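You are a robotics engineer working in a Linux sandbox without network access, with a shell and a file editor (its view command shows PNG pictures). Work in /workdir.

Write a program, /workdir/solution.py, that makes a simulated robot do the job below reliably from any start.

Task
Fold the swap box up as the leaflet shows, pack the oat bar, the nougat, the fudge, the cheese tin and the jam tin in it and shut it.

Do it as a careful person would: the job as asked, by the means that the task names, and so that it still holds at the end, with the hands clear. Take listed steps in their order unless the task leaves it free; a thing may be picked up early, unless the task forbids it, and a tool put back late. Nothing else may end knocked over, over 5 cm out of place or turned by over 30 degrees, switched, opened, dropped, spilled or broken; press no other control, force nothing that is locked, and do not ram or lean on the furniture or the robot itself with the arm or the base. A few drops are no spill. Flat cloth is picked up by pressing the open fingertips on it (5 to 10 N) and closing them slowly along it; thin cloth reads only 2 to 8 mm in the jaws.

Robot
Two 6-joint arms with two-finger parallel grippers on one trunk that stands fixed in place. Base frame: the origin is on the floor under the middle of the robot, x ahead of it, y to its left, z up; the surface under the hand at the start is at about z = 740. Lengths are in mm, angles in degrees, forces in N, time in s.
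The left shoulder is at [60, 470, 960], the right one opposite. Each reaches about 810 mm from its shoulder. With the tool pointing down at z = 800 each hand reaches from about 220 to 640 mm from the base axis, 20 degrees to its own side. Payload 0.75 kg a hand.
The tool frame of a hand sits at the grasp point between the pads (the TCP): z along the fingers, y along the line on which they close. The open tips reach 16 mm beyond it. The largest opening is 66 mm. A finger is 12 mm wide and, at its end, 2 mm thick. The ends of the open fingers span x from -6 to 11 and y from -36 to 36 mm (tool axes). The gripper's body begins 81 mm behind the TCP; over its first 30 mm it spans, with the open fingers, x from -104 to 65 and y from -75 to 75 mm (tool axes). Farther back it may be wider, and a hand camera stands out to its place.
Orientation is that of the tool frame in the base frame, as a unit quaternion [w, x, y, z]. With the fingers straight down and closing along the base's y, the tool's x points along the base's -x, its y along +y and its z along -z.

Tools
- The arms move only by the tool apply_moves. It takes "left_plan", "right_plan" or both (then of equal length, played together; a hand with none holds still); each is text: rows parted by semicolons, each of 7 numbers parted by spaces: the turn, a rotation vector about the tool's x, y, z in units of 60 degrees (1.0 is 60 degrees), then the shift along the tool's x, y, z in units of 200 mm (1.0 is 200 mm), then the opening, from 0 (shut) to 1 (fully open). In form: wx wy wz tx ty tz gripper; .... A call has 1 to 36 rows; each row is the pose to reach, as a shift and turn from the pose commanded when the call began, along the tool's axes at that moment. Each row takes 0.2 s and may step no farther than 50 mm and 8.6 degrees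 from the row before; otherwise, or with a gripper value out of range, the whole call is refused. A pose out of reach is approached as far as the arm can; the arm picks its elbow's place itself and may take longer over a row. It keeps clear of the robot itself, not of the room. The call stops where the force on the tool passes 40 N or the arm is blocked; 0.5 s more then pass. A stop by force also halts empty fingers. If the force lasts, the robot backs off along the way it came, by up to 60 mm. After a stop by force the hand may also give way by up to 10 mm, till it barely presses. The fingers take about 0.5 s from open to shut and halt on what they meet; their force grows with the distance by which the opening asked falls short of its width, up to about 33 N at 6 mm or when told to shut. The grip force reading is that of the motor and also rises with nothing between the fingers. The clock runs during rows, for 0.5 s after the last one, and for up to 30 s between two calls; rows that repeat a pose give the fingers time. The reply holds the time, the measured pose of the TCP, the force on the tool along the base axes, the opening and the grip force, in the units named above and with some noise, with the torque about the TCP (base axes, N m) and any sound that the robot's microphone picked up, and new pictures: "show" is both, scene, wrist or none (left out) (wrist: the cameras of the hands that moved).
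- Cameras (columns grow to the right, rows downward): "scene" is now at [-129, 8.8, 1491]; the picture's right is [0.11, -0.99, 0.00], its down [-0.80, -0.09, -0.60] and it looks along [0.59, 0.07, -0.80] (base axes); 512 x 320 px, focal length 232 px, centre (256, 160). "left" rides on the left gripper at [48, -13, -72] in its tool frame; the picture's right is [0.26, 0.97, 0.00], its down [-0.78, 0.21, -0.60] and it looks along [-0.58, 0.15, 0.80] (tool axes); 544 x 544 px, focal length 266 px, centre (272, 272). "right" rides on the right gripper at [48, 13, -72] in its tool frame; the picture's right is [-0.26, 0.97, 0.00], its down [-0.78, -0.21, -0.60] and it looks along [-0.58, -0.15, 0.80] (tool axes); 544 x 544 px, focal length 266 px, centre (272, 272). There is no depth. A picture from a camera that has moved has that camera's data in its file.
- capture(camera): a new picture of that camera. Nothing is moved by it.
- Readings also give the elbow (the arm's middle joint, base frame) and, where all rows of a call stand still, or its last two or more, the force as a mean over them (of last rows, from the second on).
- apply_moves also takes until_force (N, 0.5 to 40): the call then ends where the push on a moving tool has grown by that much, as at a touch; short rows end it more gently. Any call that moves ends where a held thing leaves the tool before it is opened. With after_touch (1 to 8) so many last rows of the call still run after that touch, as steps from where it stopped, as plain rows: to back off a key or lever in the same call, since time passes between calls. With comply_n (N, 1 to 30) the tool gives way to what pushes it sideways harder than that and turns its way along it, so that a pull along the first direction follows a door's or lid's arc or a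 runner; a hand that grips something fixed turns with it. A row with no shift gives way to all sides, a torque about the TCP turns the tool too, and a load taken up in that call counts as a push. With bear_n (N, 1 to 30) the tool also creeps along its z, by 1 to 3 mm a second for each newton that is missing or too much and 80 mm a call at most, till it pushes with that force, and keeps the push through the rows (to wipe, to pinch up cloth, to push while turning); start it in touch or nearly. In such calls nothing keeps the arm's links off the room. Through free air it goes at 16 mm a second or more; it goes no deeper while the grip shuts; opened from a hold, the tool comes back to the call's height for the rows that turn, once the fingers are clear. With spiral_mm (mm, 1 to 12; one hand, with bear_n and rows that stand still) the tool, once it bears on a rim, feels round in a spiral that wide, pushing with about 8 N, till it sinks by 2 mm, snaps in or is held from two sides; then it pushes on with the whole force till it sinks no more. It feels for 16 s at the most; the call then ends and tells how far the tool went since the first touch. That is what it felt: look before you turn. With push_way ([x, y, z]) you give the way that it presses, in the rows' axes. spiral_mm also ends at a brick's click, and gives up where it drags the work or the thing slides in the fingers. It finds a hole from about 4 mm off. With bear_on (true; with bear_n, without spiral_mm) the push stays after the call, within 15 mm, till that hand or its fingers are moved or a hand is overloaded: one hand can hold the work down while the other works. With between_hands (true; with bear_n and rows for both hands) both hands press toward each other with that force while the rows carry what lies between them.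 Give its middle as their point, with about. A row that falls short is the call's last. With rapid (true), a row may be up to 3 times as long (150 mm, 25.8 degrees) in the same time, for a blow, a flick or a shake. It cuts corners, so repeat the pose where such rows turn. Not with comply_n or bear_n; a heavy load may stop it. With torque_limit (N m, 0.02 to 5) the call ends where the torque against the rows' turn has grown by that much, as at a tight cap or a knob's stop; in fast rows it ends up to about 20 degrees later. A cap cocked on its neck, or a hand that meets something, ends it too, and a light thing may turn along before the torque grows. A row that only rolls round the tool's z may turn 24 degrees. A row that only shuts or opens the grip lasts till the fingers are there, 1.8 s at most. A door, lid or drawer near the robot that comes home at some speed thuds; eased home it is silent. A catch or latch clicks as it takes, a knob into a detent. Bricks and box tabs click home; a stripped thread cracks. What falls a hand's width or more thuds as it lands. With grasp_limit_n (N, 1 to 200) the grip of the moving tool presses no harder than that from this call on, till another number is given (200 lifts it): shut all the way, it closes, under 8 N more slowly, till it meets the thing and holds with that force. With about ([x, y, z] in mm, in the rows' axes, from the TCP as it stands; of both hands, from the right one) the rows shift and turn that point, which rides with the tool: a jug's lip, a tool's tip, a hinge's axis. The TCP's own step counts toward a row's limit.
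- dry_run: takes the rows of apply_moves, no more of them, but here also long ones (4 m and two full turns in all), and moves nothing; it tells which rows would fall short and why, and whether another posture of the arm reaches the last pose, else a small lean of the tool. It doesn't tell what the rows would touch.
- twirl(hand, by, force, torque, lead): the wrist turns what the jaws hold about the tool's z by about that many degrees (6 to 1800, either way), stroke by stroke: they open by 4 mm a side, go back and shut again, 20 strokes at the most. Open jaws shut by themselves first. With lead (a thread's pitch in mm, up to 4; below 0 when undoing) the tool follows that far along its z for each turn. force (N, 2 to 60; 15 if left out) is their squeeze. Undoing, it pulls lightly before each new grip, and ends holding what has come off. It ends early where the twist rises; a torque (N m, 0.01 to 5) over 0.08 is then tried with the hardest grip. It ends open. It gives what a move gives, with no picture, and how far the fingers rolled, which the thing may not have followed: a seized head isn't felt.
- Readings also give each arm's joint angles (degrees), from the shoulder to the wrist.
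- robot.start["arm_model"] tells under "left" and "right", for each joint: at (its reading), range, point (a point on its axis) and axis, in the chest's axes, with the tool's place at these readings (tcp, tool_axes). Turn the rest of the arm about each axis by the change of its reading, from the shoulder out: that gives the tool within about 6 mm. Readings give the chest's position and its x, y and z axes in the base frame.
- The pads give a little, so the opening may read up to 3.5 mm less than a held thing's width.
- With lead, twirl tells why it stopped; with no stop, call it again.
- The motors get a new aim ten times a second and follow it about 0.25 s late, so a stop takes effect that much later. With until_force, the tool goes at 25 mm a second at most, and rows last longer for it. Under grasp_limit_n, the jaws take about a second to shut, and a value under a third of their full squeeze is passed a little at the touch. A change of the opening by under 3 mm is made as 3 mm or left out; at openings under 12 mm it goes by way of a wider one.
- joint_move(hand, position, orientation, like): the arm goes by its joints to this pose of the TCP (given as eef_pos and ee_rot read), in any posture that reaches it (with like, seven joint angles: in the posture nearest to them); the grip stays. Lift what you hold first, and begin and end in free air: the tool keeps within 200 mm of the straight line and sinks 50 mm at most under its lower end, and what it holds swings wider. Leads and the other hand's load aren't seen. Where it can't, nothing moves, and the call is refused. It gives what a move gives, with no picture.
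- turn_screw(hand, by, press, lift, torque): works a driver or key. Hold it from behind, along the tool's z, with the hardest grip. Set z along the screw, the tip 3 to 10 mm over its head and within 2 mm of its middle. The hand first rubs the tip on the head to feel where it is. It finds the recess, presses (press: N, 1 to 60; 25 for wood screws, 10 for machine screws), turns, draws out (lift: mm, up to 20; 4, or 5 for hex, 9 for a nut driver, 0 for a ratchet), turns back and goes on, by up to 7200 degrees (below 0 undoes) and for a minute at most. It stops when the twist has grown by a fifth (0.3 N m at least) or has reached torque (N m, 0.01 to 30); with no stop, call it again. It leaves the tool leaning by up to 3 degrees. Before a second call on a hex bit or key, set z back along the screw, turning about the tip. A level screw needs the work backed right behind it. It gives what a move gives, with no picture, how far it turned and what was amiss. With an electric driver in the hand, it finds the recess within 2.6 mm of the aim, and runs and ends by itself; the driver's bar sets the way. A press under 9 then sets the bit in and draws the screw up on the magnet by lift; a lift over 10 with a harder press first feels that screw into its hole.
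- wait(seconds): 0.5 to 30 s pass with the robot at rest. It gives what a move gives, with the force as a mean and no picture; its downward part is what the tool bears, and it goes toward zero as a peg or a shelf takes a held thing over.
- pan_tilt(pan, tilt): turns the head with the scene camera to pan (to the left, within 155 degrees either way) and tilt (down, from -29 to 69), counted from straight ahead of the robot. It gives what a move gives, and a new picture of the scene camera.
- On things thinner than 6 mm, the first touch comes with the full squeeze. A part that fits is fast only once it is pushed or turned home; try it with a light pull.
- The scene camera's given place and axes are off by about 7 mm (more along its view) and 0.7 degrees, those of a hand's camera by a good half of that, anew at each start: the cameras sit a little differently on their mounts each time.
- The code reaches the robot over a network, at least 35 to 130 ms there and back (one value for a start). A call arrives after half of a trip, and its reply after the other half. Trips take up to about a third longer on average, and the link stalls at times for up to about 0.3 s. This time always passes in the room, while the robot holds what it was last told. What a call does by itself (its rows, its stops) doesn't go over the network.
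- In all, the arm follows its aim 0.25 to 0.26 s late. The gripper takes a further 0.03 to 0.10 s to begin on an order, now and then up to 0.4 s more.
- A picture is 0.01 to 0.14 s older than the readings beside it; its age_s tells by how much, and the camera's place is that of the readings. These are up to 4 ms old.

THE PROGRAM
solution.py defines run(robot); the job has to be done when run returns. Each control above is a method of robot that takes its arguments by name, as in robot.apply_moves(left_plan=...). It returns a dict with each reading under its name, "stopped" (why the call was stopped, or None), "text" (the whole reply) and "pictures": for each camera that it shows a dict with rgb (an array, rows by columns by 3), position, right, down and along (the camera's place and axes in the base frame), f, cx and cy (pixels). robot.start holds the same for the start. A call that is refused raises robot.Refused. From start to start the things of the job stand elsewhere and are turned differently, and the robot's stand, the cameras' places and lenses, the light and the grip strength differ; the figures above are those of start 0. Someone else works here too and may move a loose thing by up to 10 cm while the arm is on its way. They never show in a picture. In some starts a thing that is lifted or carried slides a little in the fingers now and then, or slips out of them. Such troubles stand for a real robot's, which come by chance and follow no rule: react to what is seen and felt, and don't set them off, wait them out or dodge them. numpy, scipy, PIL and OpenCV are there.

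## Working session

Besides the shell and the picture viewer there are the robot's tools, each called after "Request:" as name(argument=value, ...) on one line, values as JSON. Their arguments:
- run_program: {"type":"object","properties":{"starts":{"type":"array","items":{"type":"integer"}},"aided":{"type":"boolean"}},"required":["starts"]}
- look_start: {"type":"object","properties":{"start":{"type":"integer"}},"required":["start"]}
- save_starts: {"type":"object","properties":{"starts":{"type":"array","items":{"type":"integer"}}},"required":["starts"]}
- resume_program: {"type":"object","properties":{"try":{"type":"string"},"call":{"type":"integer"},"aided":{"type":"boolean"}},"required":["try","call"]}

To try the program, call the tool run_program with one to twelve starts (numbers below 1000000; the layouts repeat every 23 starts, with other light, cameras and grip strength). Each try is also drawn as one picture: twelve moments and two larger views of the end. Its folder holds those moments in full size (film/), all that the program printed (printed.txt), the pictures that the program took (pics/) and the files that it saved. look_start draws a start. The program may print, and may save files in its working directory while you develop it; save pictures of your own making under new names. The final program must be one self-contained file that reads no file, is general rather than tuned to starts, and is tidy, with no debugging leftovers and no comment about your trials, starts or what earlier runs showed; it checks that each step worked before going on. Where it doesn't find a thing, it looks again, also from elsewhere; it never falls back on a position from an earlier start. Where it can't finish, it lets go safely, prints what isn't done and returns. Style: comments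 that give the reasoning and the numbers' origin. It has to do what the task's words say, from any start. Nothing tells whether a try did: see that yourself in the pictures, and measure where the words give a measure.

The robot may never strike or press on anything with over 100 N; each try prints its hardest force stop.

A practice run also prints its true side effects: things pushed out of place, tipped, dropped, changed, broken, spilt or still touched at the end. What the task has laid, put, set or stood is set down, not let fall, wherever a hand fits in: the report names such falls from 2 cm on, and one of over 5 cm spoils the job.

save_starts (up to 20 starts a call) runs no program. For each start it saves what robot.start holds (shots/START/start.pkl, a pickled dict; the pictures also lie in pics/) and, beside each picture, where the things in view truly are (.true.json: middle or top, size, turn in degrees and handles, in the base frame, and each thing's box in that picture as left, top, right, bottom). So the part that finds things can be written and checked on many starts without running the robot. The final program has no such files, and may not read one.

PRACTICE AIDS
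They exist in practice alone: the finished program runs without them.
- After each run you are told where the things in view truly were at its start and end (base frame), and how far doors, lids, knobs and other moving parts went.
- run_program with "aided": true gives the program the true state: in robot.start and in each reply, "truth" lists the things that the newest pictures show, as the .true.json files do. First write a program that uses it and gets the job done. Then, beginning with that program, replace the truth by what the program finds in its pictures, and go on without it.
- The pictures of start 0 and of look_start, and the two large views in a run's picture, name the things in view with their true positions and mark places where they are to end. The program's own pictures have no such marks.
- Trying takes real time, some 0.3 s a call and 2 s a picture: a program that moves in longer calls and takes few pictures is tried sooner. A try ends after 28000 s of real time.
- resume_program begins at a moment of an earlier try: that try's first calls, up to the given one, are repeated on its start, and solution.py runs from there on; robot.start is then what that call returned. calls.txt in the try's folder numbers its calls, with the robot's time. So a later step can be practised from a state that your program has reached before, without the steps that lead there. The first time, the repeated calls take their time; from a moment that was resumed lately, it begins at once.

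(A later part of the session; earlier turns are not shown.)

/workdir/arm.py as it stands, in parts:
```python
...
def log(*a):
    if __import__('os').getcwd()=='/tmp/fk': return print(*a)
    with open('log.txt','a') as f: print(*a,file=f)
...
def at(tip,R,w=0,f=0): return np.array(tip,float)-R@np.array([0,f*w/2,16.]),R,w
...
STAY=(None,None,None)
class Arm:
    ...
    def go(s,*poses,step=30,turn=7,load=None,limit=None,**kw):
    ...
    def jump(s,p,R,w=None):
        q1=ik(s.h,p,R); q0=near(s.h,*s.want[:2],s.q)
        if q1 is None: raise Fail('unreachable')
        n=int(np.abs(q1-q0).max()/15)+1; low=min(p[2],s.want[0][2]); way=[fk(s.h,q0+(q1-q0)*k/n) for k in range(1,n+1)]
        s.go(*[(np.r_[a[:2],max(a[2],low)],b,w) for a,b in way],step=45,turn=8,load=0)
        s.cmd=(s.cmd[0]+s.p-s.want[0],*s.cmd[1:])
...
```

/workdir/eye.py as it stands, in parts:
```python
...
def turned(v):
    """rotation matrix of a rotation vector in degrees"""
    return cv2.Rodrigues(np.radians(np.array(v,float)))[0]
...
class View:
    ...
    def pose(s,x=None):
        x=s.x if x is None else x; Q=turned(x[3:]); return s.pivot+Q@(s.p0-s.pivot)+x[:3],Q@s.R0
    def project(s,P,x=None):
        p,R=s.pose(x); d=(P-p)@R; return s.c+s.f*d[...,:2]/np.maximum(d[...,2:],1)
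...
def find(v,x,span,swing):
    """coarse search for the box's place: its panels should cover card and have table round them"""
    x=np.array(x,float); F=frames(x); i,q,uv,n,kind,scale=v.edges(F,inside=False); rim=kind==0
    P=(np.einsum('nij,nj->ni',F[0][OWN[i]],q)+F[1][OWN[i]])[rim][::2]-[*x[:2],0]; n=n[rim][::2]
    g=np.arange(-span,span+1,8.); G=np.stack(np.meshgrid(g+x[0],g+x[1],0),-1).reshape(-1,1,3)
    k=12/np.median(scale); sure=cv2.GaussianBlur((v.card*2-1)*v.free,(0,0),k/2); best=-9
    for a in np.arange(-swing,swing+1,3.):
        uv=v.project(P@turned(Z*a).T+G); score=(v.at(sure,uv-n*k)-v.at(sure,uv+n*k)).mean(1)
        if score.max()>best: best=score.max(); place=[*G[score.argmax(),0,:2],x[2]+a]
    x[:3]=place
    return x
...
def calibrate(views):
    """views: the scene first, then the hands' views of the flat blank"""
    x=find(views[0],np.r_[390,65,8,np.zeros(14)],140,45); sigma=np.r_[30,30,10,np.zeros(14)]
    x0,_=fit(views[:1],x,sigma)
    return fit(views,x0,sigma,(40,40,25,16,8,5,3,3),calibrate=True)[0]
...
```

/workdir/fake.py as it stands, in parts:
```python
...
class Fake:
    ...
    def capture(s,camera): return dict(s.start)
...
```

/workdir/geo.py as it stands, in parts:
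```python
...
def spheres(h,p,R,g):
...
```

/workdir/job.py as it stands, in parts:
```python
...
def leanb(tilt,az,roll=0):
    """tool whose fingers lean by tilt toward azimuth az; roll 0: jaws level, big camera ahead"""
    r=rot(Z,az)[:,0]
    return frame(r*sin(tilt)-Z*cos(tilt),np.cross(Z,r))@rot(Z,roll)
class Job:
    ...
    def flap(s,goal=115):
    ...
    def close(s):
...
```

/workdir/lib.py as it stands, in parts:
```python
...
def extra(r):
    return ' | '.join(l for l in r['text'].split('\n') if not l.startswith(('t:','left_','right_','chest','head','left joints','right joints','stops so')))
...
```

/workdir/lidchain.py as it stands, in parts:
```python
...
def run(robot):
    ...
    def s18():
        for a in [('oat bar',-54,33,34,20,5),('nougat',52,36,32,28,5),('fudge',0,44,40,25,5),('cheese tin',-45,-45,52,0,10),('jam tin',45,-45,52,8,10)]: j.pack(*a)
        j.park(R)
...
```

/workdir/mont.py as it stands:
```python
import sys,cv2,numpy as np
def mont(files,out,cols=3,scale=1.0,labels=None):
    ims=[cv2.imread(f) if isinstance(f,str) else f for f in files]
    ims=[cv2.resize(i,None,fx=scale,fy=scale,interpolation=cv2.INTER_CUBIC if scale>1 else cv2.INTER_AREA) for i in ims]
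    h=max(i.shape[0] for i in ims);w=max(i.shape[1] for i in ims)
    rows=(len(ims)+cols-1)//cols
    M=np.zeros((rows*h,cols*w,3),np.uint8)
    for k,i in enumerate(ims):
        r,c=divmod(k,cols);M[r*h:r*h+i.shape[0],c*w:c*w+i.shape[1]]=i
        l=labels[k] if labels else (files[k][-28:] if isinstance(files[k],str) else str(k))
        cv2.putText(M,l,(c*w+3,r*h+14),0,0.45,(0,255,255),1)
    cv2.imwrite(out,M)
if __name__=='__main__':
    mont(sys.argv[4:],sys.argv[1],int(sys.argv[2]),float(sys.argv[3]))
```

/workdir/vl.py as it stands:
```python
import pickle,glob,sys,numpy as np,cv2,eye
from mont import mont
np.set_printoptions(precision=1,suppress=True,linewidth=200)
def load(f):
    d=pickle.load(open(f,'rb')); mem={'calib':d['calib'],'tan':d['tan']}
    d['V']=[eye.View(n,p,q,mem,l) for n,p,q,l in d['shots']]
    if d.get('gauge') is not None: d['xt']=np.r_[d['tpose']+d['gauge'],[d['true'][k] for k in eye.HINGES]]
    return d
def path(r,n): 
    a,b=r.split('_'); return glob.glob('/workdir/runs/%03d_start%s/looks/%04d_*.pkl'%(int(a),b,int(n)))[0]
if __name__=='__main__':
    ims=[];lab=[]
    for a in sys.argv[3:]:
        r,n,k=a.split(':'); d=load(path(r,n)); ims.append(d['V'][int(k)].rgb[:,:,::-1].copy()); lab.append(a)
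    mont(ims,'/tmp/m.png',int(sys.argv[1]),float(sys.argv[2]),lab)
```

View /tmp/m.png

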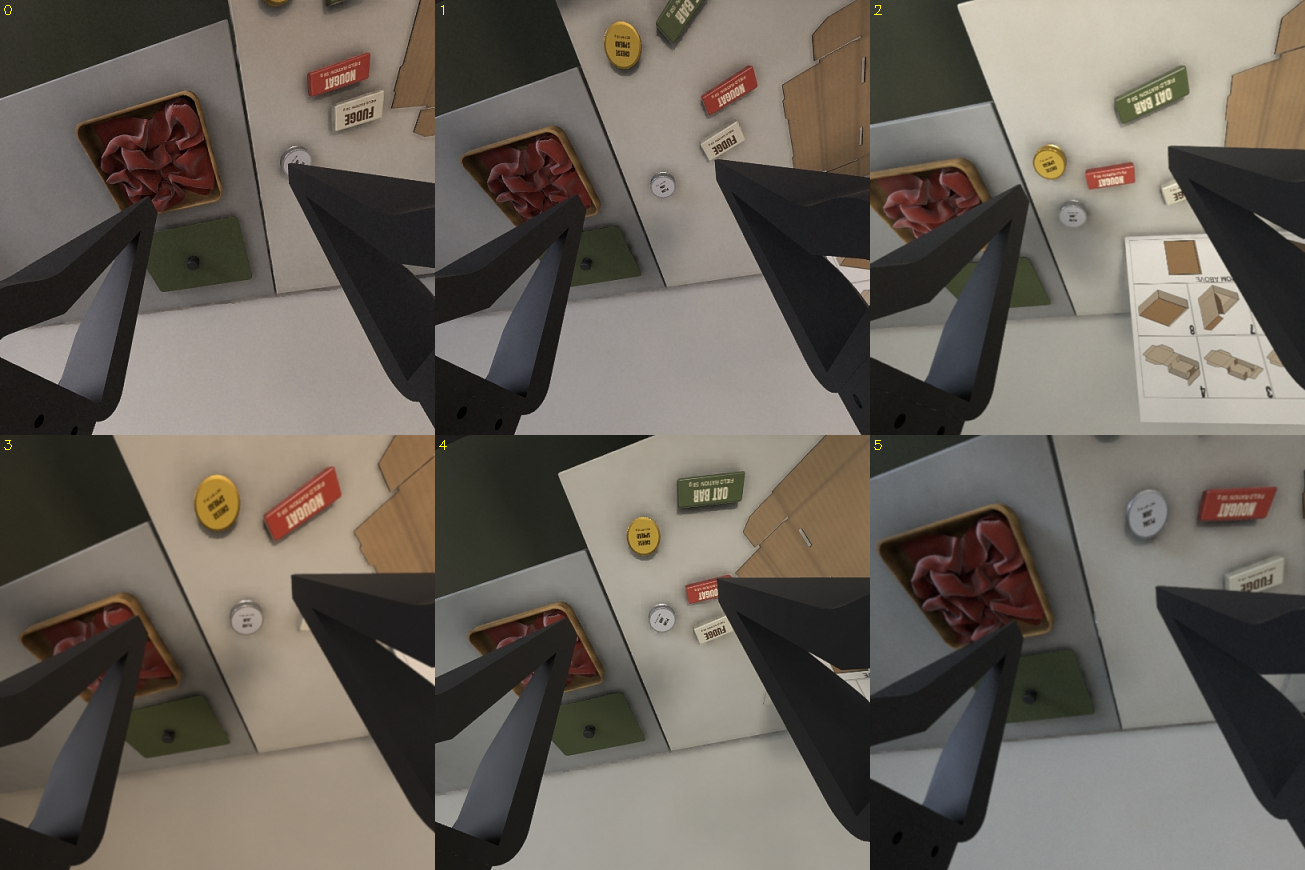

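```bash
cd /workdir && cat > it0.py <<'E'
from vl import *
import json
SZ={'oat bar':(92,34),'nougat':(80,32),'fudge':(70,40),'cheese tin':(52,52),'jam tin':(52,52)}
def patch(v,c,yaw,half=60,pitch=1.):
    g=np.arange(-half,half+.1,pitch); P=np.stack(np.meshgrid(g,g,0),-1)[:,:,0]@eye.turned([0,0,yaw]).T+[c[0],c[1],758]
    return v.at(v.rgb,v.project(P))
rows=[]
for f in sorted(glob.glob('runs/079_start*/looks/*cal.pkl'))+sorted(glob.glob('runs/07[0-4]_start[014]/looks/*cal.pkl'))[:3]:
    d=pickle.load(open(f,'rb')); mem={'calib':d['calib'],'tan':d['tan']}; V=[eye.View(n,p,q,mem,l) for n,p,q,l in d['shots']]; eye.calibrate(V)
    T={t['name']:t for t in d['truth']}; r=[]
    for k in SZ:
        if k not in T: r+=[np.zeros((121,242,3),np.uint8)]; continue
        c=np.array(T[k]['centre'],float)
        def q(v):
            uv=v.project(c); return v.at(v.free,uv[None,None]+np.array([[[0,0],[30,0],[-30,0],[0,30],[0,-30]]])).mean()*5+(v.pose()[0][2]-740)/np.linalg.norm(v.pose()[0]-c)+3*(np.abs(uv-272).max()<240)
        v=max(V[1:],key=q); r+=[patch(v,c,T[k]['yaw']),patch(V[0],c,T[k]['yaw'])]
    rows.append(np.hstack(r))
cv2.imwrite('/tmp/m.png',np.vstack(rows)[:,:,::-1])
E
python3 it0.py
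```

```text
(no output)
```

View /tmp/m.png

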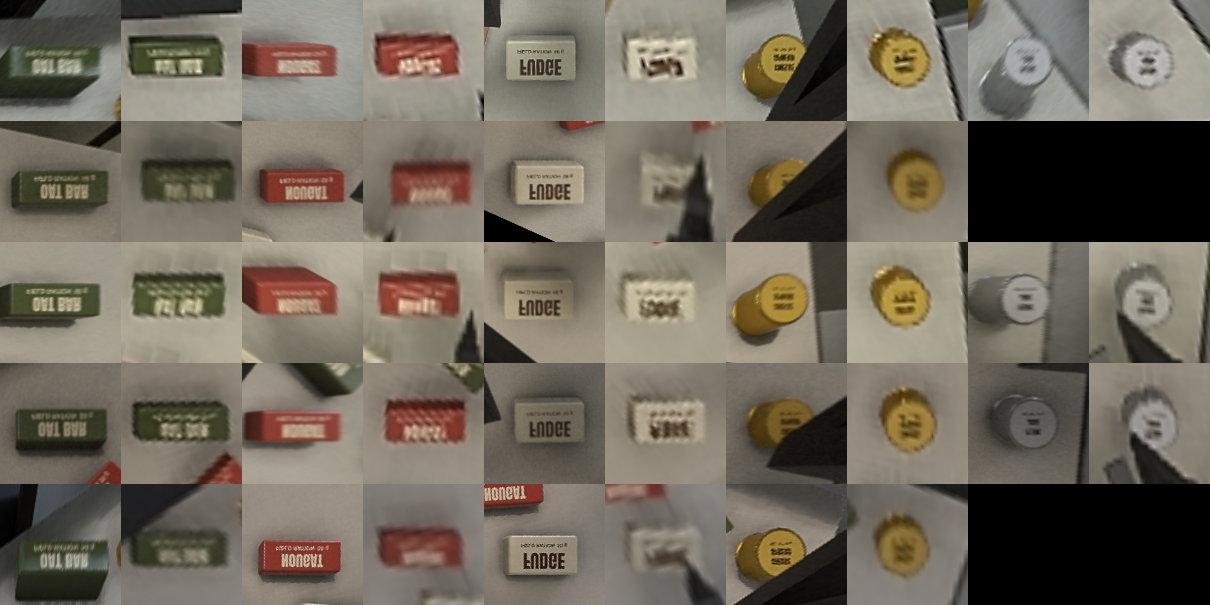

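```bash
cd /workdir && cp solution.py old/sol79.py && cp job.py old/job79.py && cat > solution.py <<'E'
import sys,os; sys.path.insert(0,'/workdir')
from job import *
def run(robot):
    j=Job(robot); R=j.R; out=[]; rng=np.random.default_rng(0)
    R.jump(np.array([330,-220,880.]),DOWN,66); R.go(STAY)
    def ok(p,M):
        p0,R0,_=R.cmd
        rows=';'.join(' '.join('%.5f'%v for v in [*np.degrees(Rot.from_matrix(R0.T@M).as_rotvec())/60,*R0.T@(q-p0)/200,.9]) for q in (p0,p+Z*80,p))
        r=robot.dry_run(right_plan=rows); t=extra(r)
        return t
    log(ok(np.array([330,-220,770.]),DOWN)); log(ok(np.array([220,-220,770.]),leanb(0,90)))
    good=ok(np.array([330,-220,770.]),DOWN)
    for yaw,a,b,fl in [(90,0,0,0),(90,22,0,0),(90,22,-15,0),(90,12,-8,0),(90,12,-15,0),(90,30,-15,0),(64,20,0,0),(64,20,-15,0),(126,20,0,0),(126,20,-15,0),(0,0,0,0),(0,-15,0,0),(0,-30,0,0),(30,0,0,0),(150,0,0,0),(90,-20,-15,0)]:
        M=rot(Z,yaw-90)@rot([0,1,0],-b)@leanb(a,90,fl); lo,hi=170,330
        for i in range(6):
            x=(lo+hi)/2; t=ok(at([x,-220,744],M)[0],M)
            if 'short' in t: lo=x; why=t
            else: hi=x
        P,r=geo.spheres('right',*at([hi,-220,744],M)[:2],.9); d=np.hypot(np.maximum(P[:,0]-175,0),np.maximum(P[:,2]-833,0))-r
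        log(yaw,a,b,hi,round(d.min(),1),d.argmin(),P[d.argmin()],why[-90:])
E
```

```text
(no output)
```

Request:
run_program(starts=[11], aided=true)

```text
start 11: the program ran to its end; ended at 9 s after 101 calls; force stops 0; side effects: none; picture: runs/080_start11/film.png
truly, at the start (base frame, mm): swap box middle [384.0, 97.0, 741.0], turned 32.0 degrees; oat bar middle [256.0, -239.0, 749.0], turned -86.0 degrees; swap box inside top [383.0, 98.0, 743.0], turned 32.0 degrees; nougat middle [423.0, -178.0, 749.0], turned -78.0 degrees; fudge middle [504.0, -129.0, 748.0], turned -76.0 degrees; cheese tin middle [292.0, -355.0, 749.0], turned -76.0 degrees; jam tin middle [400.0, -337.0, 749.0], turned -53.0 degrees; swap box left side middle [276.0, 31.0, 741.0], turned to 0.0 degrees (shut 90.0, open 0.0); swap box front wall middle [444.0, -2.0, 741.0], turned to -0.0 degrees (shut 90.0, open 0.0); swap box left front ear middle [338.0, -69.0, 741.0], turned to -0.0 degrees (shut 90.0, open 0.0); swap box wall top middle [459.0, -26.0, 741.0], turned to -0.0 degrees (shut 90.0, open 0.0); swap box inner wall middle [473.0, -49.0, 741.0], turned to -0.0 degrees (shut 90.0, open 0.0); swap box back wall middle [323.0, 196.0, 741.0], turned to -0.0 degrees (shut 90.0, open 0.0); swap box left back ear middle [216.0, 129.0, 741.0], turned to 0.0 degrees (shut 90.0, open 0.0); swap box right side middle [491.0, 163.0, 741.0], turned to 0.0 degrees (shut 90.0, open 0.0); swap box right front ear middle [552.0, 63.0, 741.0], turned to -0.0 degrees (shut 90.0, open 0.0)
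truly, at the end (base frame, mm): swap box middle [384.0, 97.0, 741.0], turned 32.0 degrees; oat bar middle [256.0, -239.0, 749.0], turned -86.0 degrees; swap box inside top [383.0, 98.0, 743.0], turned 32.0 degrees; nougat middle [423.0, -178.0, 749.0], turned -78.0 degrees; fudge middle [504.0, -129.0, 748.0], turned -76.0 degrees; cheese tin middle [292.0, -355.0, 749.0], turned -76.0 degrees; jam tin middle [400.0, -337.0, 749.0], turned -53.0 degrees; swap box left front ear middle [338.0, -69.0, 741.0], turned to -0.0 degrees (shut 90.0, open 0.0); swap box left side middle [276.0, 31.0, 741.0], turned to 0.0 degrees (shut 90.0, open 0.0); swap box front wall middle [444.0, -2.0, 741.0], turned to -0.0 degrees (shut 90.0, open 0.0); swap box inner wall middle [473.0, -49.0, 741.0], turned to -0.0 degrees (shut 90.0, open 0.0); swap box wall top middle [459.0, -26.0, 741.0], turned to -0.0 degrees (shut 90.0, open 0.0); swap box back wall middle [323.0, 196.0, 741.0], turned to -0.0 degrees (shut 90.0, open 0.0); swap box left back ear middle [216.0, 129.0, 741.0], turned to 0.0 degrees (shut 90.0, open 0.0); swap box right side middle [491.0, 163.0, 741.0], turned to 0.0 degrees (shut 90.0, open 0.0); swap box right front ear middle [552.0, 63.0, 741.0], turned to -0.0 degrees (shut 90.0, open 0.0)
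truly, parts that move: swap box left side turns from 90 (shut) to 0 (open) degrees: 0 at the start, 0 to 0 on the way, 0 at the end; swap box front wall turns from 90 (shut) to 0 (open) degrees: -0 at the start, -0 to -0 on the way, -0 at the end; swap box left front ear turns from 90 (shut) to 0 (open) degrees: -0 at the start, -0 to -0 on the way, -0 at the end; swap box wall top turns from 90 (shut) to 0 (open) degrees: -0 at the start, -0 to -0 on the way, -0 at the end; swap box inner wall turns from 90 (shut) to 0 (open) degrees: -0 at the start, -0 to -0 on the way, -0 at the end; swap box back wall turns from 90 (shut) to 0 (open) degrees: -0 at the start, -0 to -0 on the way, -0 at the end; swap box left back ear turns from 90 (shut) to 0 (open) degrees: 0 at the start, 0 to 0 on the way, 0 at the end; swap box right side turns from 90 (shut) to 0 (open) degrees: 0 at the start, 0 to 0 on the way, 0 at the end
```

```bash
cd /workdir && cut -c1-260 runs/080_start11/log.txt
```

```text
every row is in reach
right hand would fall short: row 3 (row 3: the arm would meet the robot's body; short by 61.0 mm and 0.0 degrees; no clear posture reaches the last pose from here; it does with the tool turned by [-21.0, 21.0, 0.0] degrees about the base axes)
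90 0 0 252.5 10.6 16 [ 192.5 -220.   853. ] from here; it does with the tool turned by [-11.0, 11.0, 0.0] degrees about the base axes)
90 22 0 252.5 5.3 16 [ 192.5 -260.8  845.1] from here; it does with the tool turned by [-11.0, 10.0, 4.0] degrees about the base axes)
90 22 -15 222.5 4.8 8 [ 199.8 -242.9  808.6]  from here; it does with the tool turned by [-15.0, 0.0, 4.0] degrees about the base axes)
90 12 -8 227.5 2.5 8 [ 197.5 -232.7  808.5] from here; it does with the tool turned by [-10.0, 10.0, 4.0] degrees about the base axes)
90 12 -15 220.0 3.1 8 [ 198.1 -232.7  811.7] from here; it does with the tool turned by [-10.0, 10.0, 5.0] degrees about the base axes)
90 30 -15 230.0 11.3 8 [ 206.3 -250.5  805. ]  from here; it does with the tool turned by [-15.0, 0.0, 4.0] degrees about the base axes)
64 20 0 265.0 7.9 16 [ 194.7 -227.2  846.4]  from here; it does with the tool turned by [-13.0, 7.0, 0.0] degrees about the base axes)
64 20 -15 237.5 13.1 8 [ 208.1 -228.9  809.4]  from here; it does with the tool turned by [-13.0, 6.0, 4.0] degrees about the base axes)
126 20 0 230.0 15.4 16 [ 203.4 -285.4  846.4]  from here; it does with the tool turned by [-14.0, 2.0, 3.0] degrees about the base axes)
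126 20 -15 212.5 9.1 7 [ 199.1 -245.8  787.9]  body; short by 34.0 mm and 0.0 degrees; another posture of the arm reaches the last pose)
0 0 0 235.0 -4.4 21 [ 183. -207.  840.] from here; it does with the tool turned by [-11.0, 11.0, 0.0] degrees about the base axes)
0 -15 0 187.5 2.2 21 [ 162.1 -207.   850.2] from here; it does with the tool turned by [-10.0, 11.0, 3.0] degrees about the base axes)
0 -30 0 185.0 7.5 0 [ 187.5 -251.9  748.3] s body; short by 3.0 mm and 0.0 degrees; another posture of the arm reaches the last pose)
30 0 0 232.5 -5.8 21 [ 181.  -234.7  840. ]  from here; it does with the tool turned by [-14.0, 4.0, 0.0] degrees about the base axes)
150 0 0 230.0 15.6 8 [ 210.6 -253.5  805. ]  from here; it does with the tool turned by [-13.0, 7.0, 0.0] degrees about the base axes)
90 -20 -15 222.5 5.0 8 [ 200.  -199.1  809.4] rom here; it does with the tool turned by [-11.0, 10.0, -1.0] degrees about the base axes)
```

```bash
cd /workdir && cp old/sol79.py solution.py
cat > it1.py <<'E'
from vl import *
import json,time
Z=eye.Z
IT={'oat bar':((92,34),(-.25,.45)),'nougat':((80,32),(1.1,0)),'fudge':((70,40),(0,.06)),'cheese tin':((52,),(.25,1.3)),'jam tin':((52,),(-.03,-.1))}
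def rim(size):
    if len(size)==1:
        a=np.radians(np.arange(0,360,18)); n=np.c_[np.cos(a),np.sin(a),0*a]; return n*size[0]/2,n
    l,w=np.array(size)/2
    R=[(s*l,k*w,0,s,0,0) for s in(-1,1) for k in np.linspace(-.75,.75,4)]+[(k*l,s*w,0,0,s,0) for s in(-1,1) for k in np.linspace(-.9,.9,6)]
    return np.hsplit(np.array(R),2)
def match(v,name,places,yaw,gap):
    size,c=IT[name]; c=np.array(c); P,n=[a@eye.turned(Z*yaw).T for a in rim(size)]
    a,b=[v.at(v.tone,v.project(places[:,None]+P+n*d)) for d in(-gap,gap)]
    like=np.exp(-.5*((a[...,1:]-c)**2).sum(-1)/(.08+.25*np.hypot(*c))**2)
    d=a-b; step=np.tanh(np.maximum(d[...,0]/.12,d[...,1:]@c/(.4*c@c+.05)))
    return (like*step*(b[...,0]>0)).mean(1)
def grid(c,half,pitch,z):
    gx,gy=[np.arange(-h,h+.1,pitch) for h in half]; return np.stack(np.meshgrid(gx+c[0],gy+c[1],z),-1).reshape(-1,3)
def spot(v,name,c,half,z=758):
    bar=len(IT[name][0])>1; yaw=0
    for pitch,swing,turn,gap in((4,90,7.5,3.5),(1,6,1.5,2)):
        G=grid(c,half,pitch,z); Y=yaw+np.arange(-swing,swing+.1,turn) if bar else [0]
        M=np.array([match(v,name,G,y,gap) for y in Y]); i,k=np.unravel_index(M.argmax(),M.shape); c,yaw,half=G[k],Y[i],(5,5)
    return c,yaw,M.max()
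def tone(v,table): v.tone=np.dstack([v.lum,v.hue-table]).astype(np.float32)
if __name__=='__main__':
  C={k:[] for k in IT}
  for st in range(20):
    s=pickle.load(open(f'shots/{st}/start.pkl','rb')); mem={'calib':{'scene':np.zeros(6)},'tan':{'scene':(np.array([.3,.4]),.4)}}
    v=eye.View('scene',s['pictures']['right'],None,mem); h=v.at(v.hue,v.project(grid((400,-270),(150,120),5,740))[None])[0]; l=v.at(v.lum,v.project(grid((400,-270),(150,120),5,740))[None])[0]
    tone(v,np.median(h[l>np.percentile(l,90)-.4],0)); T={t['name']:t for t in json.load(open(f'shots/{st}/pics/000_right.true.json'))['things']}; o=f'{st:2d}'
    for k in IT:
        t=time.time(); c,yaw,m=spot(v,k,(420,-260),(230,200)); e=np.linalg.norm(c[:2]-T[k]['centre'][:2]) if k in T else np.nan
        o+=f' | {m:.2f} {e:3.0f}'
        if e<35 and m>.4:
            P,n=[a@eye.turned(Z*yaw).T for a in rim(IT[k][0])]; C[k].append(np.median(v.at(v.tone,v.project(c+P-n*3)[None])[0],0)[1:])
    print(o,f'{time.time()-t:.1f}')
  np.set_printoptions(precision=2)
  for k in C: print(k,len(C[k]),np.mean(C[k],0),np.std(C[k],0))
E
OMP_NUM_THREADS=1 python3 it1.py
```

```text
 0 | 0.21  17 | 0.30  15 | 0.94  12 | 0.10  14 | 0.55  14 0.0
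 1 | 0.09 428 | 0.44  17 | 0.94  20 | 0.04 289 | 0.69  21 0.0
 2 | 0.41  19 | 0.29  19 | 0.92  22 | 0.27  14 | 0.58  27 0.0
 3 | 0.10 268 | 0.50   6 | 0.93  10 | 0.15   8 | 0.63   7 0.0
 4 | 0.21  12 | 0.37  13 | 0.92  15 | 0.34  10 | 0.50  16 0.0
 5 | 0.09 409 | 0.22  13 | 0.49  60 | 0.26   6 | 0.73   3 0.0
 6 | 0.23  24 | 0.18  17 | 0.51 106 | 0.22  15 | 0.55 170 0.0
 7 | 0.33  10 | 0.20  18 | 0.46  49 | 0.19  23 | 0.77  25 0.0
 8 | 0.24   4 | 0.35   3 | 0.46 103 | 0.29   2 | 0.55   4 0.0
 9 | 0.13 462 | 0.39  20 | 0.49 167 | 0.38  13 | 0.57  19 0.0
10 | 0.05 431 | 0.39   8 | 0.50  99 | 0.01 288 | 0.47   8 0.0
11 | 0.06 430 | 0.30  25 | 0.51  34 | 0.19  14 | 0.49  15 0.0
12 | 0.21   7 | 0.27  11 | 0.92  13 | 0.31   8 | 0.54  11 0.0
13 | 0.31  21 | 0.19  13 | 0.92  14 | 0.35  17 | 0.76  16 0.0
14 | 0.29  25 | 0.10  55 | 0.48 388 | 0.20  15 | 0.48  10 0.0
15 | 0.03 236 | 0.41   3 | 0.87   2 | 0.13   4 | 0.81   6 0.0
16 | 0.14 407 | 0.51  17 | 0.75  16 | 0.01 153 | 0.78  14 0.0
17 | 0.09 444 | 0.33   9 | 0.94   4 | 0.14  12 | 0.47  12 0.0
18 | 0.30  21 | 0.36  16 | 0.53  49 | 0.19   9 | 0.58   9 0.0
19 | 0.18 461 | 0.30   3 | 0.90   5 | 0.31   6 | 0.30 174 0.0
oat bar 1 [-0.09  0.31] [0. 0.]
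nougat 4 [0.76 0.12] [0.05 0.02]
fudge 12 [0.01 0.04] [0.   0.01]
cheese tin 0 nan nan
jam tin 18 [-0.02 -0.06] [0.   0.01]
numpy/_core/fromnumeric.py:3860: RuntimeWarning: Mean of empty slice.
  return _methods._mean(a, axis=axis, dtype=dtype,
numpy/_core/_methods.py:144: RuntimeWarning: invalid value encountered in scalar divide
  ret = ret.dtype.type(ret / rcount)
numpy/_core/_methods.py:222: RuntimeWarning: Degrees of freedom <= 0 for slice
  ret = _var(a, axis=axis, dtype=dtype, out=out, ddof=ddof,
numpy/_core/_methods.py:180: RuntimeWarning: invalid value encountered in divide
  arrmean = um.true_divide(arrmean, div, out=arrmean,
numpy/_core/_methods.py:214: RuntimeWarning: invalid value encountered in scalar divide
  ret = ret.dtype.type(ret / rcount)
```

```bash
cd /workdir && cat > it2.py <<'E'
from it1 import *
import it1
np.set_printoptions(precision=2,linewidth=200)
C={k:[] for k in IT}; pats=[]
for st in range(20):
    s=pickle.load(open(f'shots/{st}/start.pkl','rb')); mem={'calib':{'scene':np.zeros(6)},'tan':{'scene':(np.array([.3,.4]),.4)}}
    v=eye.View('scene',s['pictures']['right'],None,mem); uv=v.project(grid((400,-270),(150,120),5,740))[None]; h=v.at(v.hue,uv)[0]; l=v.at(v.lum,uv)[0]
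    tone(v,np.median(h[l>np.percentile(l,90)-.4],0)); T={t['name']:t for t in json.load(open(f'shots/{st}/pics/000_right.true.json'))['things']}
    for k in IT:
        if k not in T: continue
        c,yaw,m=spot(v,k,T[k]['centre'],(28,28))
        if m<{'fudge':.7,'jam tin':.52}.get(k,.17): continue
        P,n=[a@eye.turned(Z*yaw).T for a in rim(IT[k][0])]; pr=np.array([np.median(v.at(v.tone,v.project(c+P+n*d)[None])[0],0) for d in range(-10,11,2)]); pr[:,0]-=np.median(l[l>np.percentile(l,90)-.4]); C[k].append(pr)
        if k=='jam tin': pats.append(cv2.resize(v.at(v.rgb,v.project(grid(c,(45,45),1,758)).reshape(91,91,2)),None,fx=1.5,fy=1.5))
for k in C:
    print(k,len(C[k])); A=np.array(C[k]); print(A.mean(0).T); print('sd',A.std(0)[3])
cv2.imwrite('/tmp/m.png',np.vstack([np.hstack(pats[:7]),np.hstack(pats[7:14])])[:,:,::-1])
E
OMP_NUM_THREADS=1 python3 it2.py
```

```text
oat bar 10
[[-2.1  -2.12 -2.17 -2.07 -1.82 -2.16 -2.14 -2.13 -2.02 -1.88 -1.82]
 [-0.04 -0.04 -0.04 -0.05 -0.05 -0.02 -0.    0.    0.    0.    0.  ]
 [ 0.16  0.17  0.17  0.17  0.16  0.06  0.01  0.    0.    0.    0.  ]]
sd [1.52 0.04 0.11]
nougat 19
[[-0.69 -0.7  -0.8  -0.86 -0.9  -0.8  -0.71 -0.68 -0.62 -0.66 -0.64]
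 [ 0.68  0.68  0.67  0.63  0.6   0.36  0.1   0.02  0.01  0.01  0.01]
 [ 0.12  0.12  0.11  0.09  0.08  0.04  0.01  0.01  0.01  0.    0.  ]]
sd [0.93 0.19 0.04]
fudge 11
[[ 0.09  0.1   0.11  0.11  0.08 -0.07 -0.17 -0.2  -0.19 -0.18 -0.16]
 [ 0.01  0.01  0.01  0.01  0.    0.01  0.01  0.01  0.    0.    0.  ]
 [ 0.05  0.05  0.05  0.05  0.04  0.04  0.02  0.02  0.01  0.01  0.01]]
sd [0.03 0.   0.01]
cheese tin 13
[[-0.34 -0.34 -0.34 -0.36 -0.55 -0.53 -0.46 -0.38 -0.31 -0.24 -0.17]
 [ 0.16  0.16  0.16  0.16  0.17  0.11  0.03  0.01  0.01  0.    0.  ]
 [ 0.76  0.76  0.75  0.72  0.7   0.33  0.07  0.01  0.    0.    0.  ]]
sd [0.04 0.01 0.03]
jam tin 14
[[ 0.02  0.03  0.03 -0.02 -0.14 -0.28 -0.29 -0.25 -0.2  -0.17 -0.15]
 [-0.02 -0.02 -0.02 -0.02 -0.02 -0.02 -0.01 -0.01 -0.01 -0.   -0.  ]
 [-0.07 -0.07 -0.07 -0.06 -0.05 -0.04 -0.02 -0.01 -0.01 -0.01 -0.01]]
sd [0.09 0.   0.01]
```

View /tmp/m.png

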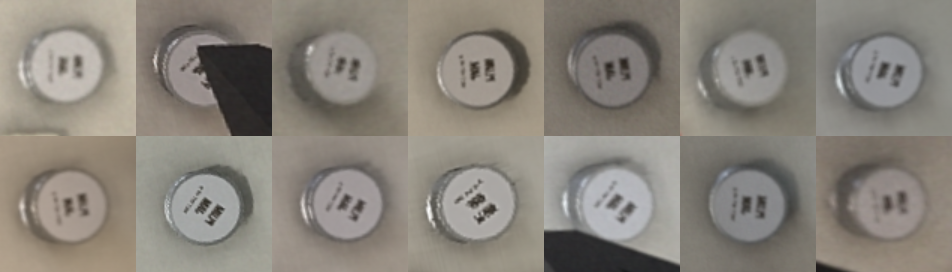

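```bash
cd /workdir && python3 - <<'E'
s=open('it1.py').read()
import re
s=re.sub(r"IT=\{.*\n","IT={'oat bar':((92,34),(-.08,.3)),'nougat':((80,32),(.75,.12)),'fudge':((70,40),(.01,.05)),'cheese tin':((49,),(.16,.75)),'jam tin':((47,),(-.02,-.07))}\n",s,1)
s=s.replace("(.08+.25*np.hypot(*c))","(.03+.3*np.hypot(*c))").replace("(.4*c@c+.05)","(.4*c@c+.01)")
open('it1.py','w').write(s)
E
OMP_NUM_THREADS=1 python3 it1.py 2>&1 | cut -c1-80
```

```text
 0 | 0.43  16 | 0.76  14 | 0.91  12 | 0.33  17 | 0.95  13 0.0
 1 | 0.19 429 | 0.91  17 | 0.88  21 | 0.14  19 | 0.67  17 0.0
 2 | 0.84  17 | 0.74  19 | 0.88  22 | 0.94  16 | 0.84  26 0.0
 3 | 0.19 268 | 0.95   6 | 0.91  10 | 0.42  10 | 0.87  10 0.0
 4 | 0.43  12 | 0.85  13 | 0.86  15 | 0.95  11 | 0.95  16 0.0
 5 | 0.16 409 | 0.39  13 | 0.36  49 | 0.65   6 | 0.95   5 0.0
 6 | 0.37  22 | 0.47  17 | 0.38 106 | 0.70  17 | 0.95   1 0.0
 7 | 0.76  10 | 0.52  18 | 0.40  11 | 0.84  22 | 0.91  24 0.0
 8 | 0.45   3 | 0.81   3 | 0.34 200 | 0.97   2 | 0.92   2 0.0
 9 | 0.25 465 | 0.79  21 | 0.41 166 | 0.97  14 | 0.94  19 0.0
10 | 0.20 228 | 0.82   8 | 0.40  99 | 0.04 287 | 0.94   8 0.0
11 | 0.24 216 | 0.66  25 | 0.55  28 | 0.71  16 | 0.89  17 0.0
12 | 0.39   9 | 0.71  10 | 0.86  13 | 0.95   9 | 0.96   9 0.0
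13 | 0.68  20 | 0.45  13 | 0.86  14 | 0.96  17 | 0.98  18 0.0
14 | 0.60  23 | 0.24  13 | 0.41 388 | 0.91  17 | 0.72  12 0.0
15 | 0.04 236 | 0.84   3 | 0.83   2 | 0.34   1 | 0.85   5 0.0
16 | 0.35 407 | 0.93  17 | 0.69  17 | 0.06 153 | 0.89  15 0.0
17 | 0.16 444 | 0.73   9 | 0.93   4 | 0.52  14 | 0.97  11 0.0
18 | 0.47  21 | 0.83  16 | 0.39  47 | 0.86   6 | 0.88   7 0.0
19 | 0.43 461 | 0.53   1 | 0.86   6 | 0.91   6 | 0.27  42 0.0
oat bar 8 [-0.07  0.23] [0.03 0.1 ]
nougat 18 [0.67 0.1 ] [0.07 0.02]
fudge 13 [0.   0.04] [0.01 0.02]
cheese tin 15 [0.15 0.68] [0.04 0.19]
jam tin 19 [-0.02 -0.07] [0.01 0.01]<stdin>:3: DeprecationWarning: 'count' is passed as positional argument
```

```bash
mkdir -p /workdir/src && cd /workdir/src && cat > p1.py <<'E'
"""Fold the swap box as the leaflet shows, pack the five things in it and shut it.

The program has three parts:
  * Arm moves a soft arm accurately, by allowing for its friction and its give.
  * View, fit and measure lay a jointed model of the box over the pictures. The
    flat blank also serves as the target on which arms and cameras are calibrated.
  * Job does the leaflet's steps. Each is a loop: look, act, look whether it worked.

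Lengths are in mm, angles in degrees and forces in N.
"""
import re
from collections import namedtuple
from functools import partial
from itertools import product

import cv2
import numpy as np
from scipy.spatial.transform import Rotation

X, Y, Z = np.eye(3)
TABLE = 740.0


class Trouble(Exception):
    """A move or a look has failed: the hands have to back off and look again."""


# ------------------------------------------------------------------- geometry

def sin(angle):
    return np.sin(np.radians(angle))


def cos(angle):
    return np.cos(np.radians(angle))


def bearing(x, y):
    return np.degrees(np.arctan2(y, x))


def norm(v):
    return np.linalg.norm(v, axis=-1)


def unit(v):
    return np.asarray(v, float) / norm(v)


def level(v):
    """The horizontal part of a vector."""
    return v * (X + Y)


def turned(vector):
    """The matrix of a rotation vector."""
    return cv2.Rodrigues(np.radians(np.array(vector, float)))[0]


def turn_of(matrix):
    """The rotation vector of a matrix."""
    return Rotation.from_matrix(matrix).as_rotvec(degrees=True)


def frame(fingers, jaws):
    """Tool axes from the way the fingers point and the line on which they close."""
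    z = unit(fingers)
    y = unit(jaws - z * (jaws @ z))
    return np.c_[np.cross(y, z), y, z]


def leaning(tilt, heading, roll=0):
    """Tool axes with the fingertips leading by tilt toward heading.

    At roll 0 the jaws are level and the hand's bulky side (-x) is on top.
    """
    ahead = turned(Z * heading)[:, 0]
    axes = frame(ahead * sin(tilt) - Z * cos(tilt), np.cross(Z, ahead))
    return axes @ turned(Z * roll)


# The TCP's place, the tool's axes and the opening. None leaves a part as it is.
Pose = namedtuple("Pose", "p R w", defaults=(None, None, None))
STAY = Pose()
OPEN = 66.0
TIP = 16.0      # from the TCP to the fingertips


def tip_at(point, axes, opening=0, finger=0):
    """The pose with one fingertip (1 or -1, by the tool's y) or their middle at point."""
    return Pose(point - axes @ [0, finger * opening / 2, TIP], axes, opening)


def moved(pose, shift):
    return pose._replace(p=pose.p + shift)


def between(a, b, step, turn):
    """Even steps from pose a to pose b. An order to shut is given at once."""
    swing = turn_of(a.R.T @ b.R)
    count = max(1, int(np.ceil(max(norm(b.p - a.p) / step, norm(swing) / turn))))
    return [Pose(a.p + (b.p - a.p) * k, a.R @ turned(swing * k),
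                 a.w + (b.w - a.w) * k if b.w > 0 else 0)
            for k in np.arange(1, count + 1) / count]


# ------------------------------------------------------------------- the arms

# From robot.start["arm_model"]. The joints are counted as waist, shoulder, elbow,
# forearm roll, wrist pitch and tool roll.
SIDE = {"left": 1, "right": -1}
SHOULDER = {hand: np.array([60.0, 470.0 * side, 960.0]) for hand, side in SIDE.items()}
UPPER_ARM, FOREARM, HAND = 305.94, 300.0, 200.0
CRANK = 11.31       # the elbow sits this far off the upper arm's zero line
LOWEST = np.array([-175, -104, 2, -175, -105, -175])
HIGHEST = np.array([175, 70, 178, 175, 126, 175])
# N m per radian, measured as the give of the tool under a known push.
STIFFNESS = np.array([60.0, 400, 400, 90, 150, 60])
# The front top edge (x, z) of the robot's own deck, as dry_run reports it.
DECK = (175.0, 833.0)


def chain(hand, q):
    """The joints' points and axes, the TCP and the tool's axes at joint angles q."""
    waist = turned(Z * q[0])
    upper = waist @ [sin(q[1] + CRANK), 0, cos(q[1] + CRANK)]
    elbow = SHOULDER[hand] + upper * UPPER_ARM
    fore = waist @ turned(Y * (q[1] + q[2] - 90))
    wrist = elbow + fore[:, 0] * FOREARM
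    rolled = fore @ turned(X * q[3])
    end = rolled @ turned(Y * q[4]) @ turned(X * q[5])
    R = np.c_[-end[:, 2], end[:, 1], end[:, 0]]
    points = np.array([SHOULDER[hand]] * 2 + [elbow] + [wrist] * 3)
    axes = np.array([Z, waist[:, 1], waist[:, 1], fore[:, 0], rolled[:, 1], R[:, 2]])
    return points, axes, wrist + R[:, 2] * HAND, R


def forward(hand, q):
    return chain(hand, q)[2:]


def jacobian(hand, q):
    """The TCP's shift (m) and turn (radians) for a radian of each joint."""
    points, axes, p, _ = chain(hand, q)
    return np.c_[np.cross(axes, p - points) / 1000, axes].T


def inverse(hand, p, R, near=None):
    """Joint angles with the elbow up and the wrist nearest to near, or None."""
    w = p - R[:, 2] * HAND - SHOULDER[hand]
    out, span = np.hypot(*w[:2]), norm(w)
    if not 60 < span < UPPER_ARM + FOREARM - 0.5:
        return None
    corner = (UPPER_ARM ** 2 + span ** 2 - FOREARM ** 2) / (2 * UPPER_ARM * span)
    upper = bearing(out, w[2]) + np.degrees(np.arccos(corner))
    fore = bearing(out - UPPER_ARM * cos(upper), w[2] - UPPER_ARM * sin(upper))
    waist, shoulder = bearing(*w[:2]), 90 - upper - CRANK
    end = (turned(Z * waist) @ turned(-Y * fore)).T @ np.c_[R[:, 2], R[:, 1], -R[:, 0]]
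    wrist = Rotation.from_matrix(end).as_euler("XYX", degrees=True)
    if near is not None:
        both = np.array([wrist, wrist * [1, -1, 1] + [180, 0, 180]])
        both += 360 * np.round((near[3:] - both) / 360) * [1, 0, 1]
        wrist = both[np.abs(both - near[3:]).sum(1).argmin()]
    return np.r_[waist, shoulder, 90 - shoulder - fore, wrist]


def spheres(hand, pose):
    """Middles and radii of spheres that cover fingers (the first ten), hand and forearm."""
    camera = -13 * SIDE[hand]
    rows = [(0, side * (pose.w / 2 + r * 0.45), z, r) for side in (-1, 1)
            for z, r in ((11, 5), (-3, 9), (-22, 15), (-45, 20), (-68, 18))]
    rows += [(0, y, -93, 16) for y in range(-60, 61, 20)]               # finger rail
    rows += [(0, 0, z, 36) for z in (-125, -150, -185, -215)]           # motors
    rows += [(-83, 0, -122, 29), (-52, 0, -135, 22)]                    # bulky side
    rows += [(52, camera, -80, 15), (30, camera, -85, 10)]              # camera
    rows = np.array(rows, float)
    middles, radii = pose.p + rows[:, :3] @ pose.R.T, rows[:, 3]
    q = inverse(hand, pose.p, pose.R)
    if q is None:
        return middles, radii
    elbow, wrist = chain(hand, q)[0][2:4]
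    return np.r_[middles, np.linspace(wrist, elbow, 7)[1:]], np.r_[radii, [28] * 6]


def trailing(q, way, press):
    """How far each joint comes to rest beyond its command, by friction and sag.

    way is 1 for a joint that last turned up and -1 for one that turned down. The
    figures are measured in free air. Those of shoulder and elbow grow with the
    weight that they carry, and a downward press of 22 N takes that weight off.
    """
    upper, fore = sin(q[1] + CRANK), sin(q[1] + q[2])
    up = np.array([-0.13, 0.2 + 0.1 * upper, -0.04, -0.23, -0.24, -0.23])
    down = np.array([0.12, 0.07 + 1.38 * upper + 1.13 * fore, 0.07 + 0.9 * fore,
                     0.23, 0.27, 0.25])
    down[1:3] = up[1:3] + (down - up)[1:3] * np.clip(1 - press / 22, 0, 1)
    return (up + down) / 2 + (up - down) / 2 * way


class Link:
    """The calls to the robot, its newest readings and the clicks that it has heard."""

    def __init__(self, robot):
        self.robot = robot
        self.last = robot.start
        self.clicks = 0

    def call(self, name, **arguments):
        try:
            self.last = getattr(self.robot, name)(**arguments)
        except self.robot.Refused as refusal:
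            raise Trouble(f"{name} was refused: {refusal}") from None
        self.clicks += self.last["text"].count("click")
        return self.last

    def picture(self, camera):
        return self.robot.capture(camera=camera)["pictures"][camera]


class Arm:
    """One arm, moved in calibrated coordinates.

    want is where the tool should be and load the force that it should exert there.
    command is what the robot has been told in order to bring that about.
    """

    def __init__(self, link, hand, lens):
        self.link, self.hand, self.lens = link, hand, lens
        self.other = None
        self.way = np.zeros(6)
        self.carrying = False
        self.reset()

    def reset(self):
        """After a stop the robot takes the measured pose for the commanded one."""
        self.want, self.command = self.pose, self.reading
        self.load = np.zeros(3)

    @property
    def reading(self):
        last = self.link.last
        axes = Rotation.from_quat(np.roll(last[f"{self.hand}_ee_rot"], -1)).as_matrix()
        return Pose(np.array(last[f"{self.hand}_eef_pos"], float), axes,
                    min(OPEN, last[f"{self.hand}_grip_width"]))

    @property
    def q(self):
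        """The joint angles, worked out from the pose, which is read more finely."""
        side = -SIDE[self.hand]
        read = np.delete(self.link.last[f"{self.hand}_joint angles"], 2)
        q = inverse(self.hand, *self.reading[:2], read * [side, 1, 1, side, 1, side])
        return read * [side, 1, 1, side, 1, side] if q is None else q

    @property
    def pose(self):
        p, R = forward(self.hand, self.q + self.lens.errors[:6])
        return Pose(p + self.lens.errors[6:9], R, self.reading.w)

    @property
    def pressing(self):
        return self.load[2] < -1

    def tip(self, finger=0):
        p, R, w = self.pose
        return p + R @ [0, finger * w / 2, TIP]

    def joints(self, pose, near=None):
        """The joint readings that put the tool at pose, or None."""
        offsets, shift = self.lens.errors[:6], self.lens.errors[6:9]
        q = inverse(self.hand, pose.p - shift, pose.R,
                    None if near is None else near + offsets)
        return None if q is None else q - offsets

    def gap(self, path):
        """The least room between this arm on a path and the other one."""
        theirs, sizes = spheres(self.other.hand, self.other.pose)
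        return min((norm(mine[:, None] - theirs) - radii[:, None] - sizes).min()
                   for mine, radii in (spheres(self.hand, pose) for pose in path))

    def room(self, path):
        """The least margin on a path, in degrees or mm. Below 0 it can't be followed.

        A joint needs 8 degrees to its stops for the offsets that go adds. The robot
        keeps about 14 mm between the hand and its deck, and judges by its readings.
        """
        q, least = None, np.inf
        for pose in path:
            q = self.joints(pose, q)
            if q is None:
                return -np.inf
            middles, radii = spheres(self.hand, Pose(*forward(self.hand, q), pose.w))
            deck = norm(np.maximum(middles[:, [0, 2]] - DECK, 0)) - radii
            least = min(least, *(q - LOWEST - 8), *(HIGHEST - q - 8), deck.min() - 14)
        return least

    def go(self, *poses, step=30, turn=7, load=None, **options):
        """Move through poses, at step mm and turn degrees a row, exerting load."""
        path = [self.want]
        for pose in poses or [STAY]:
            parts = (old if new is None else new for old, new in zip(path[-1], pose))
            path += between(path[-1], Pose(*parts), step, turn)
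        load = self.load if load is None else load + np.zeros(3)
        # A sudden change of load would swing the arm into the 40 N stop.
        ramp = 3 if np.abs(load - self.load).max() > 3 else 1
        path = path[1:] + [path[-1]] * (ramp + 1 - len(path))
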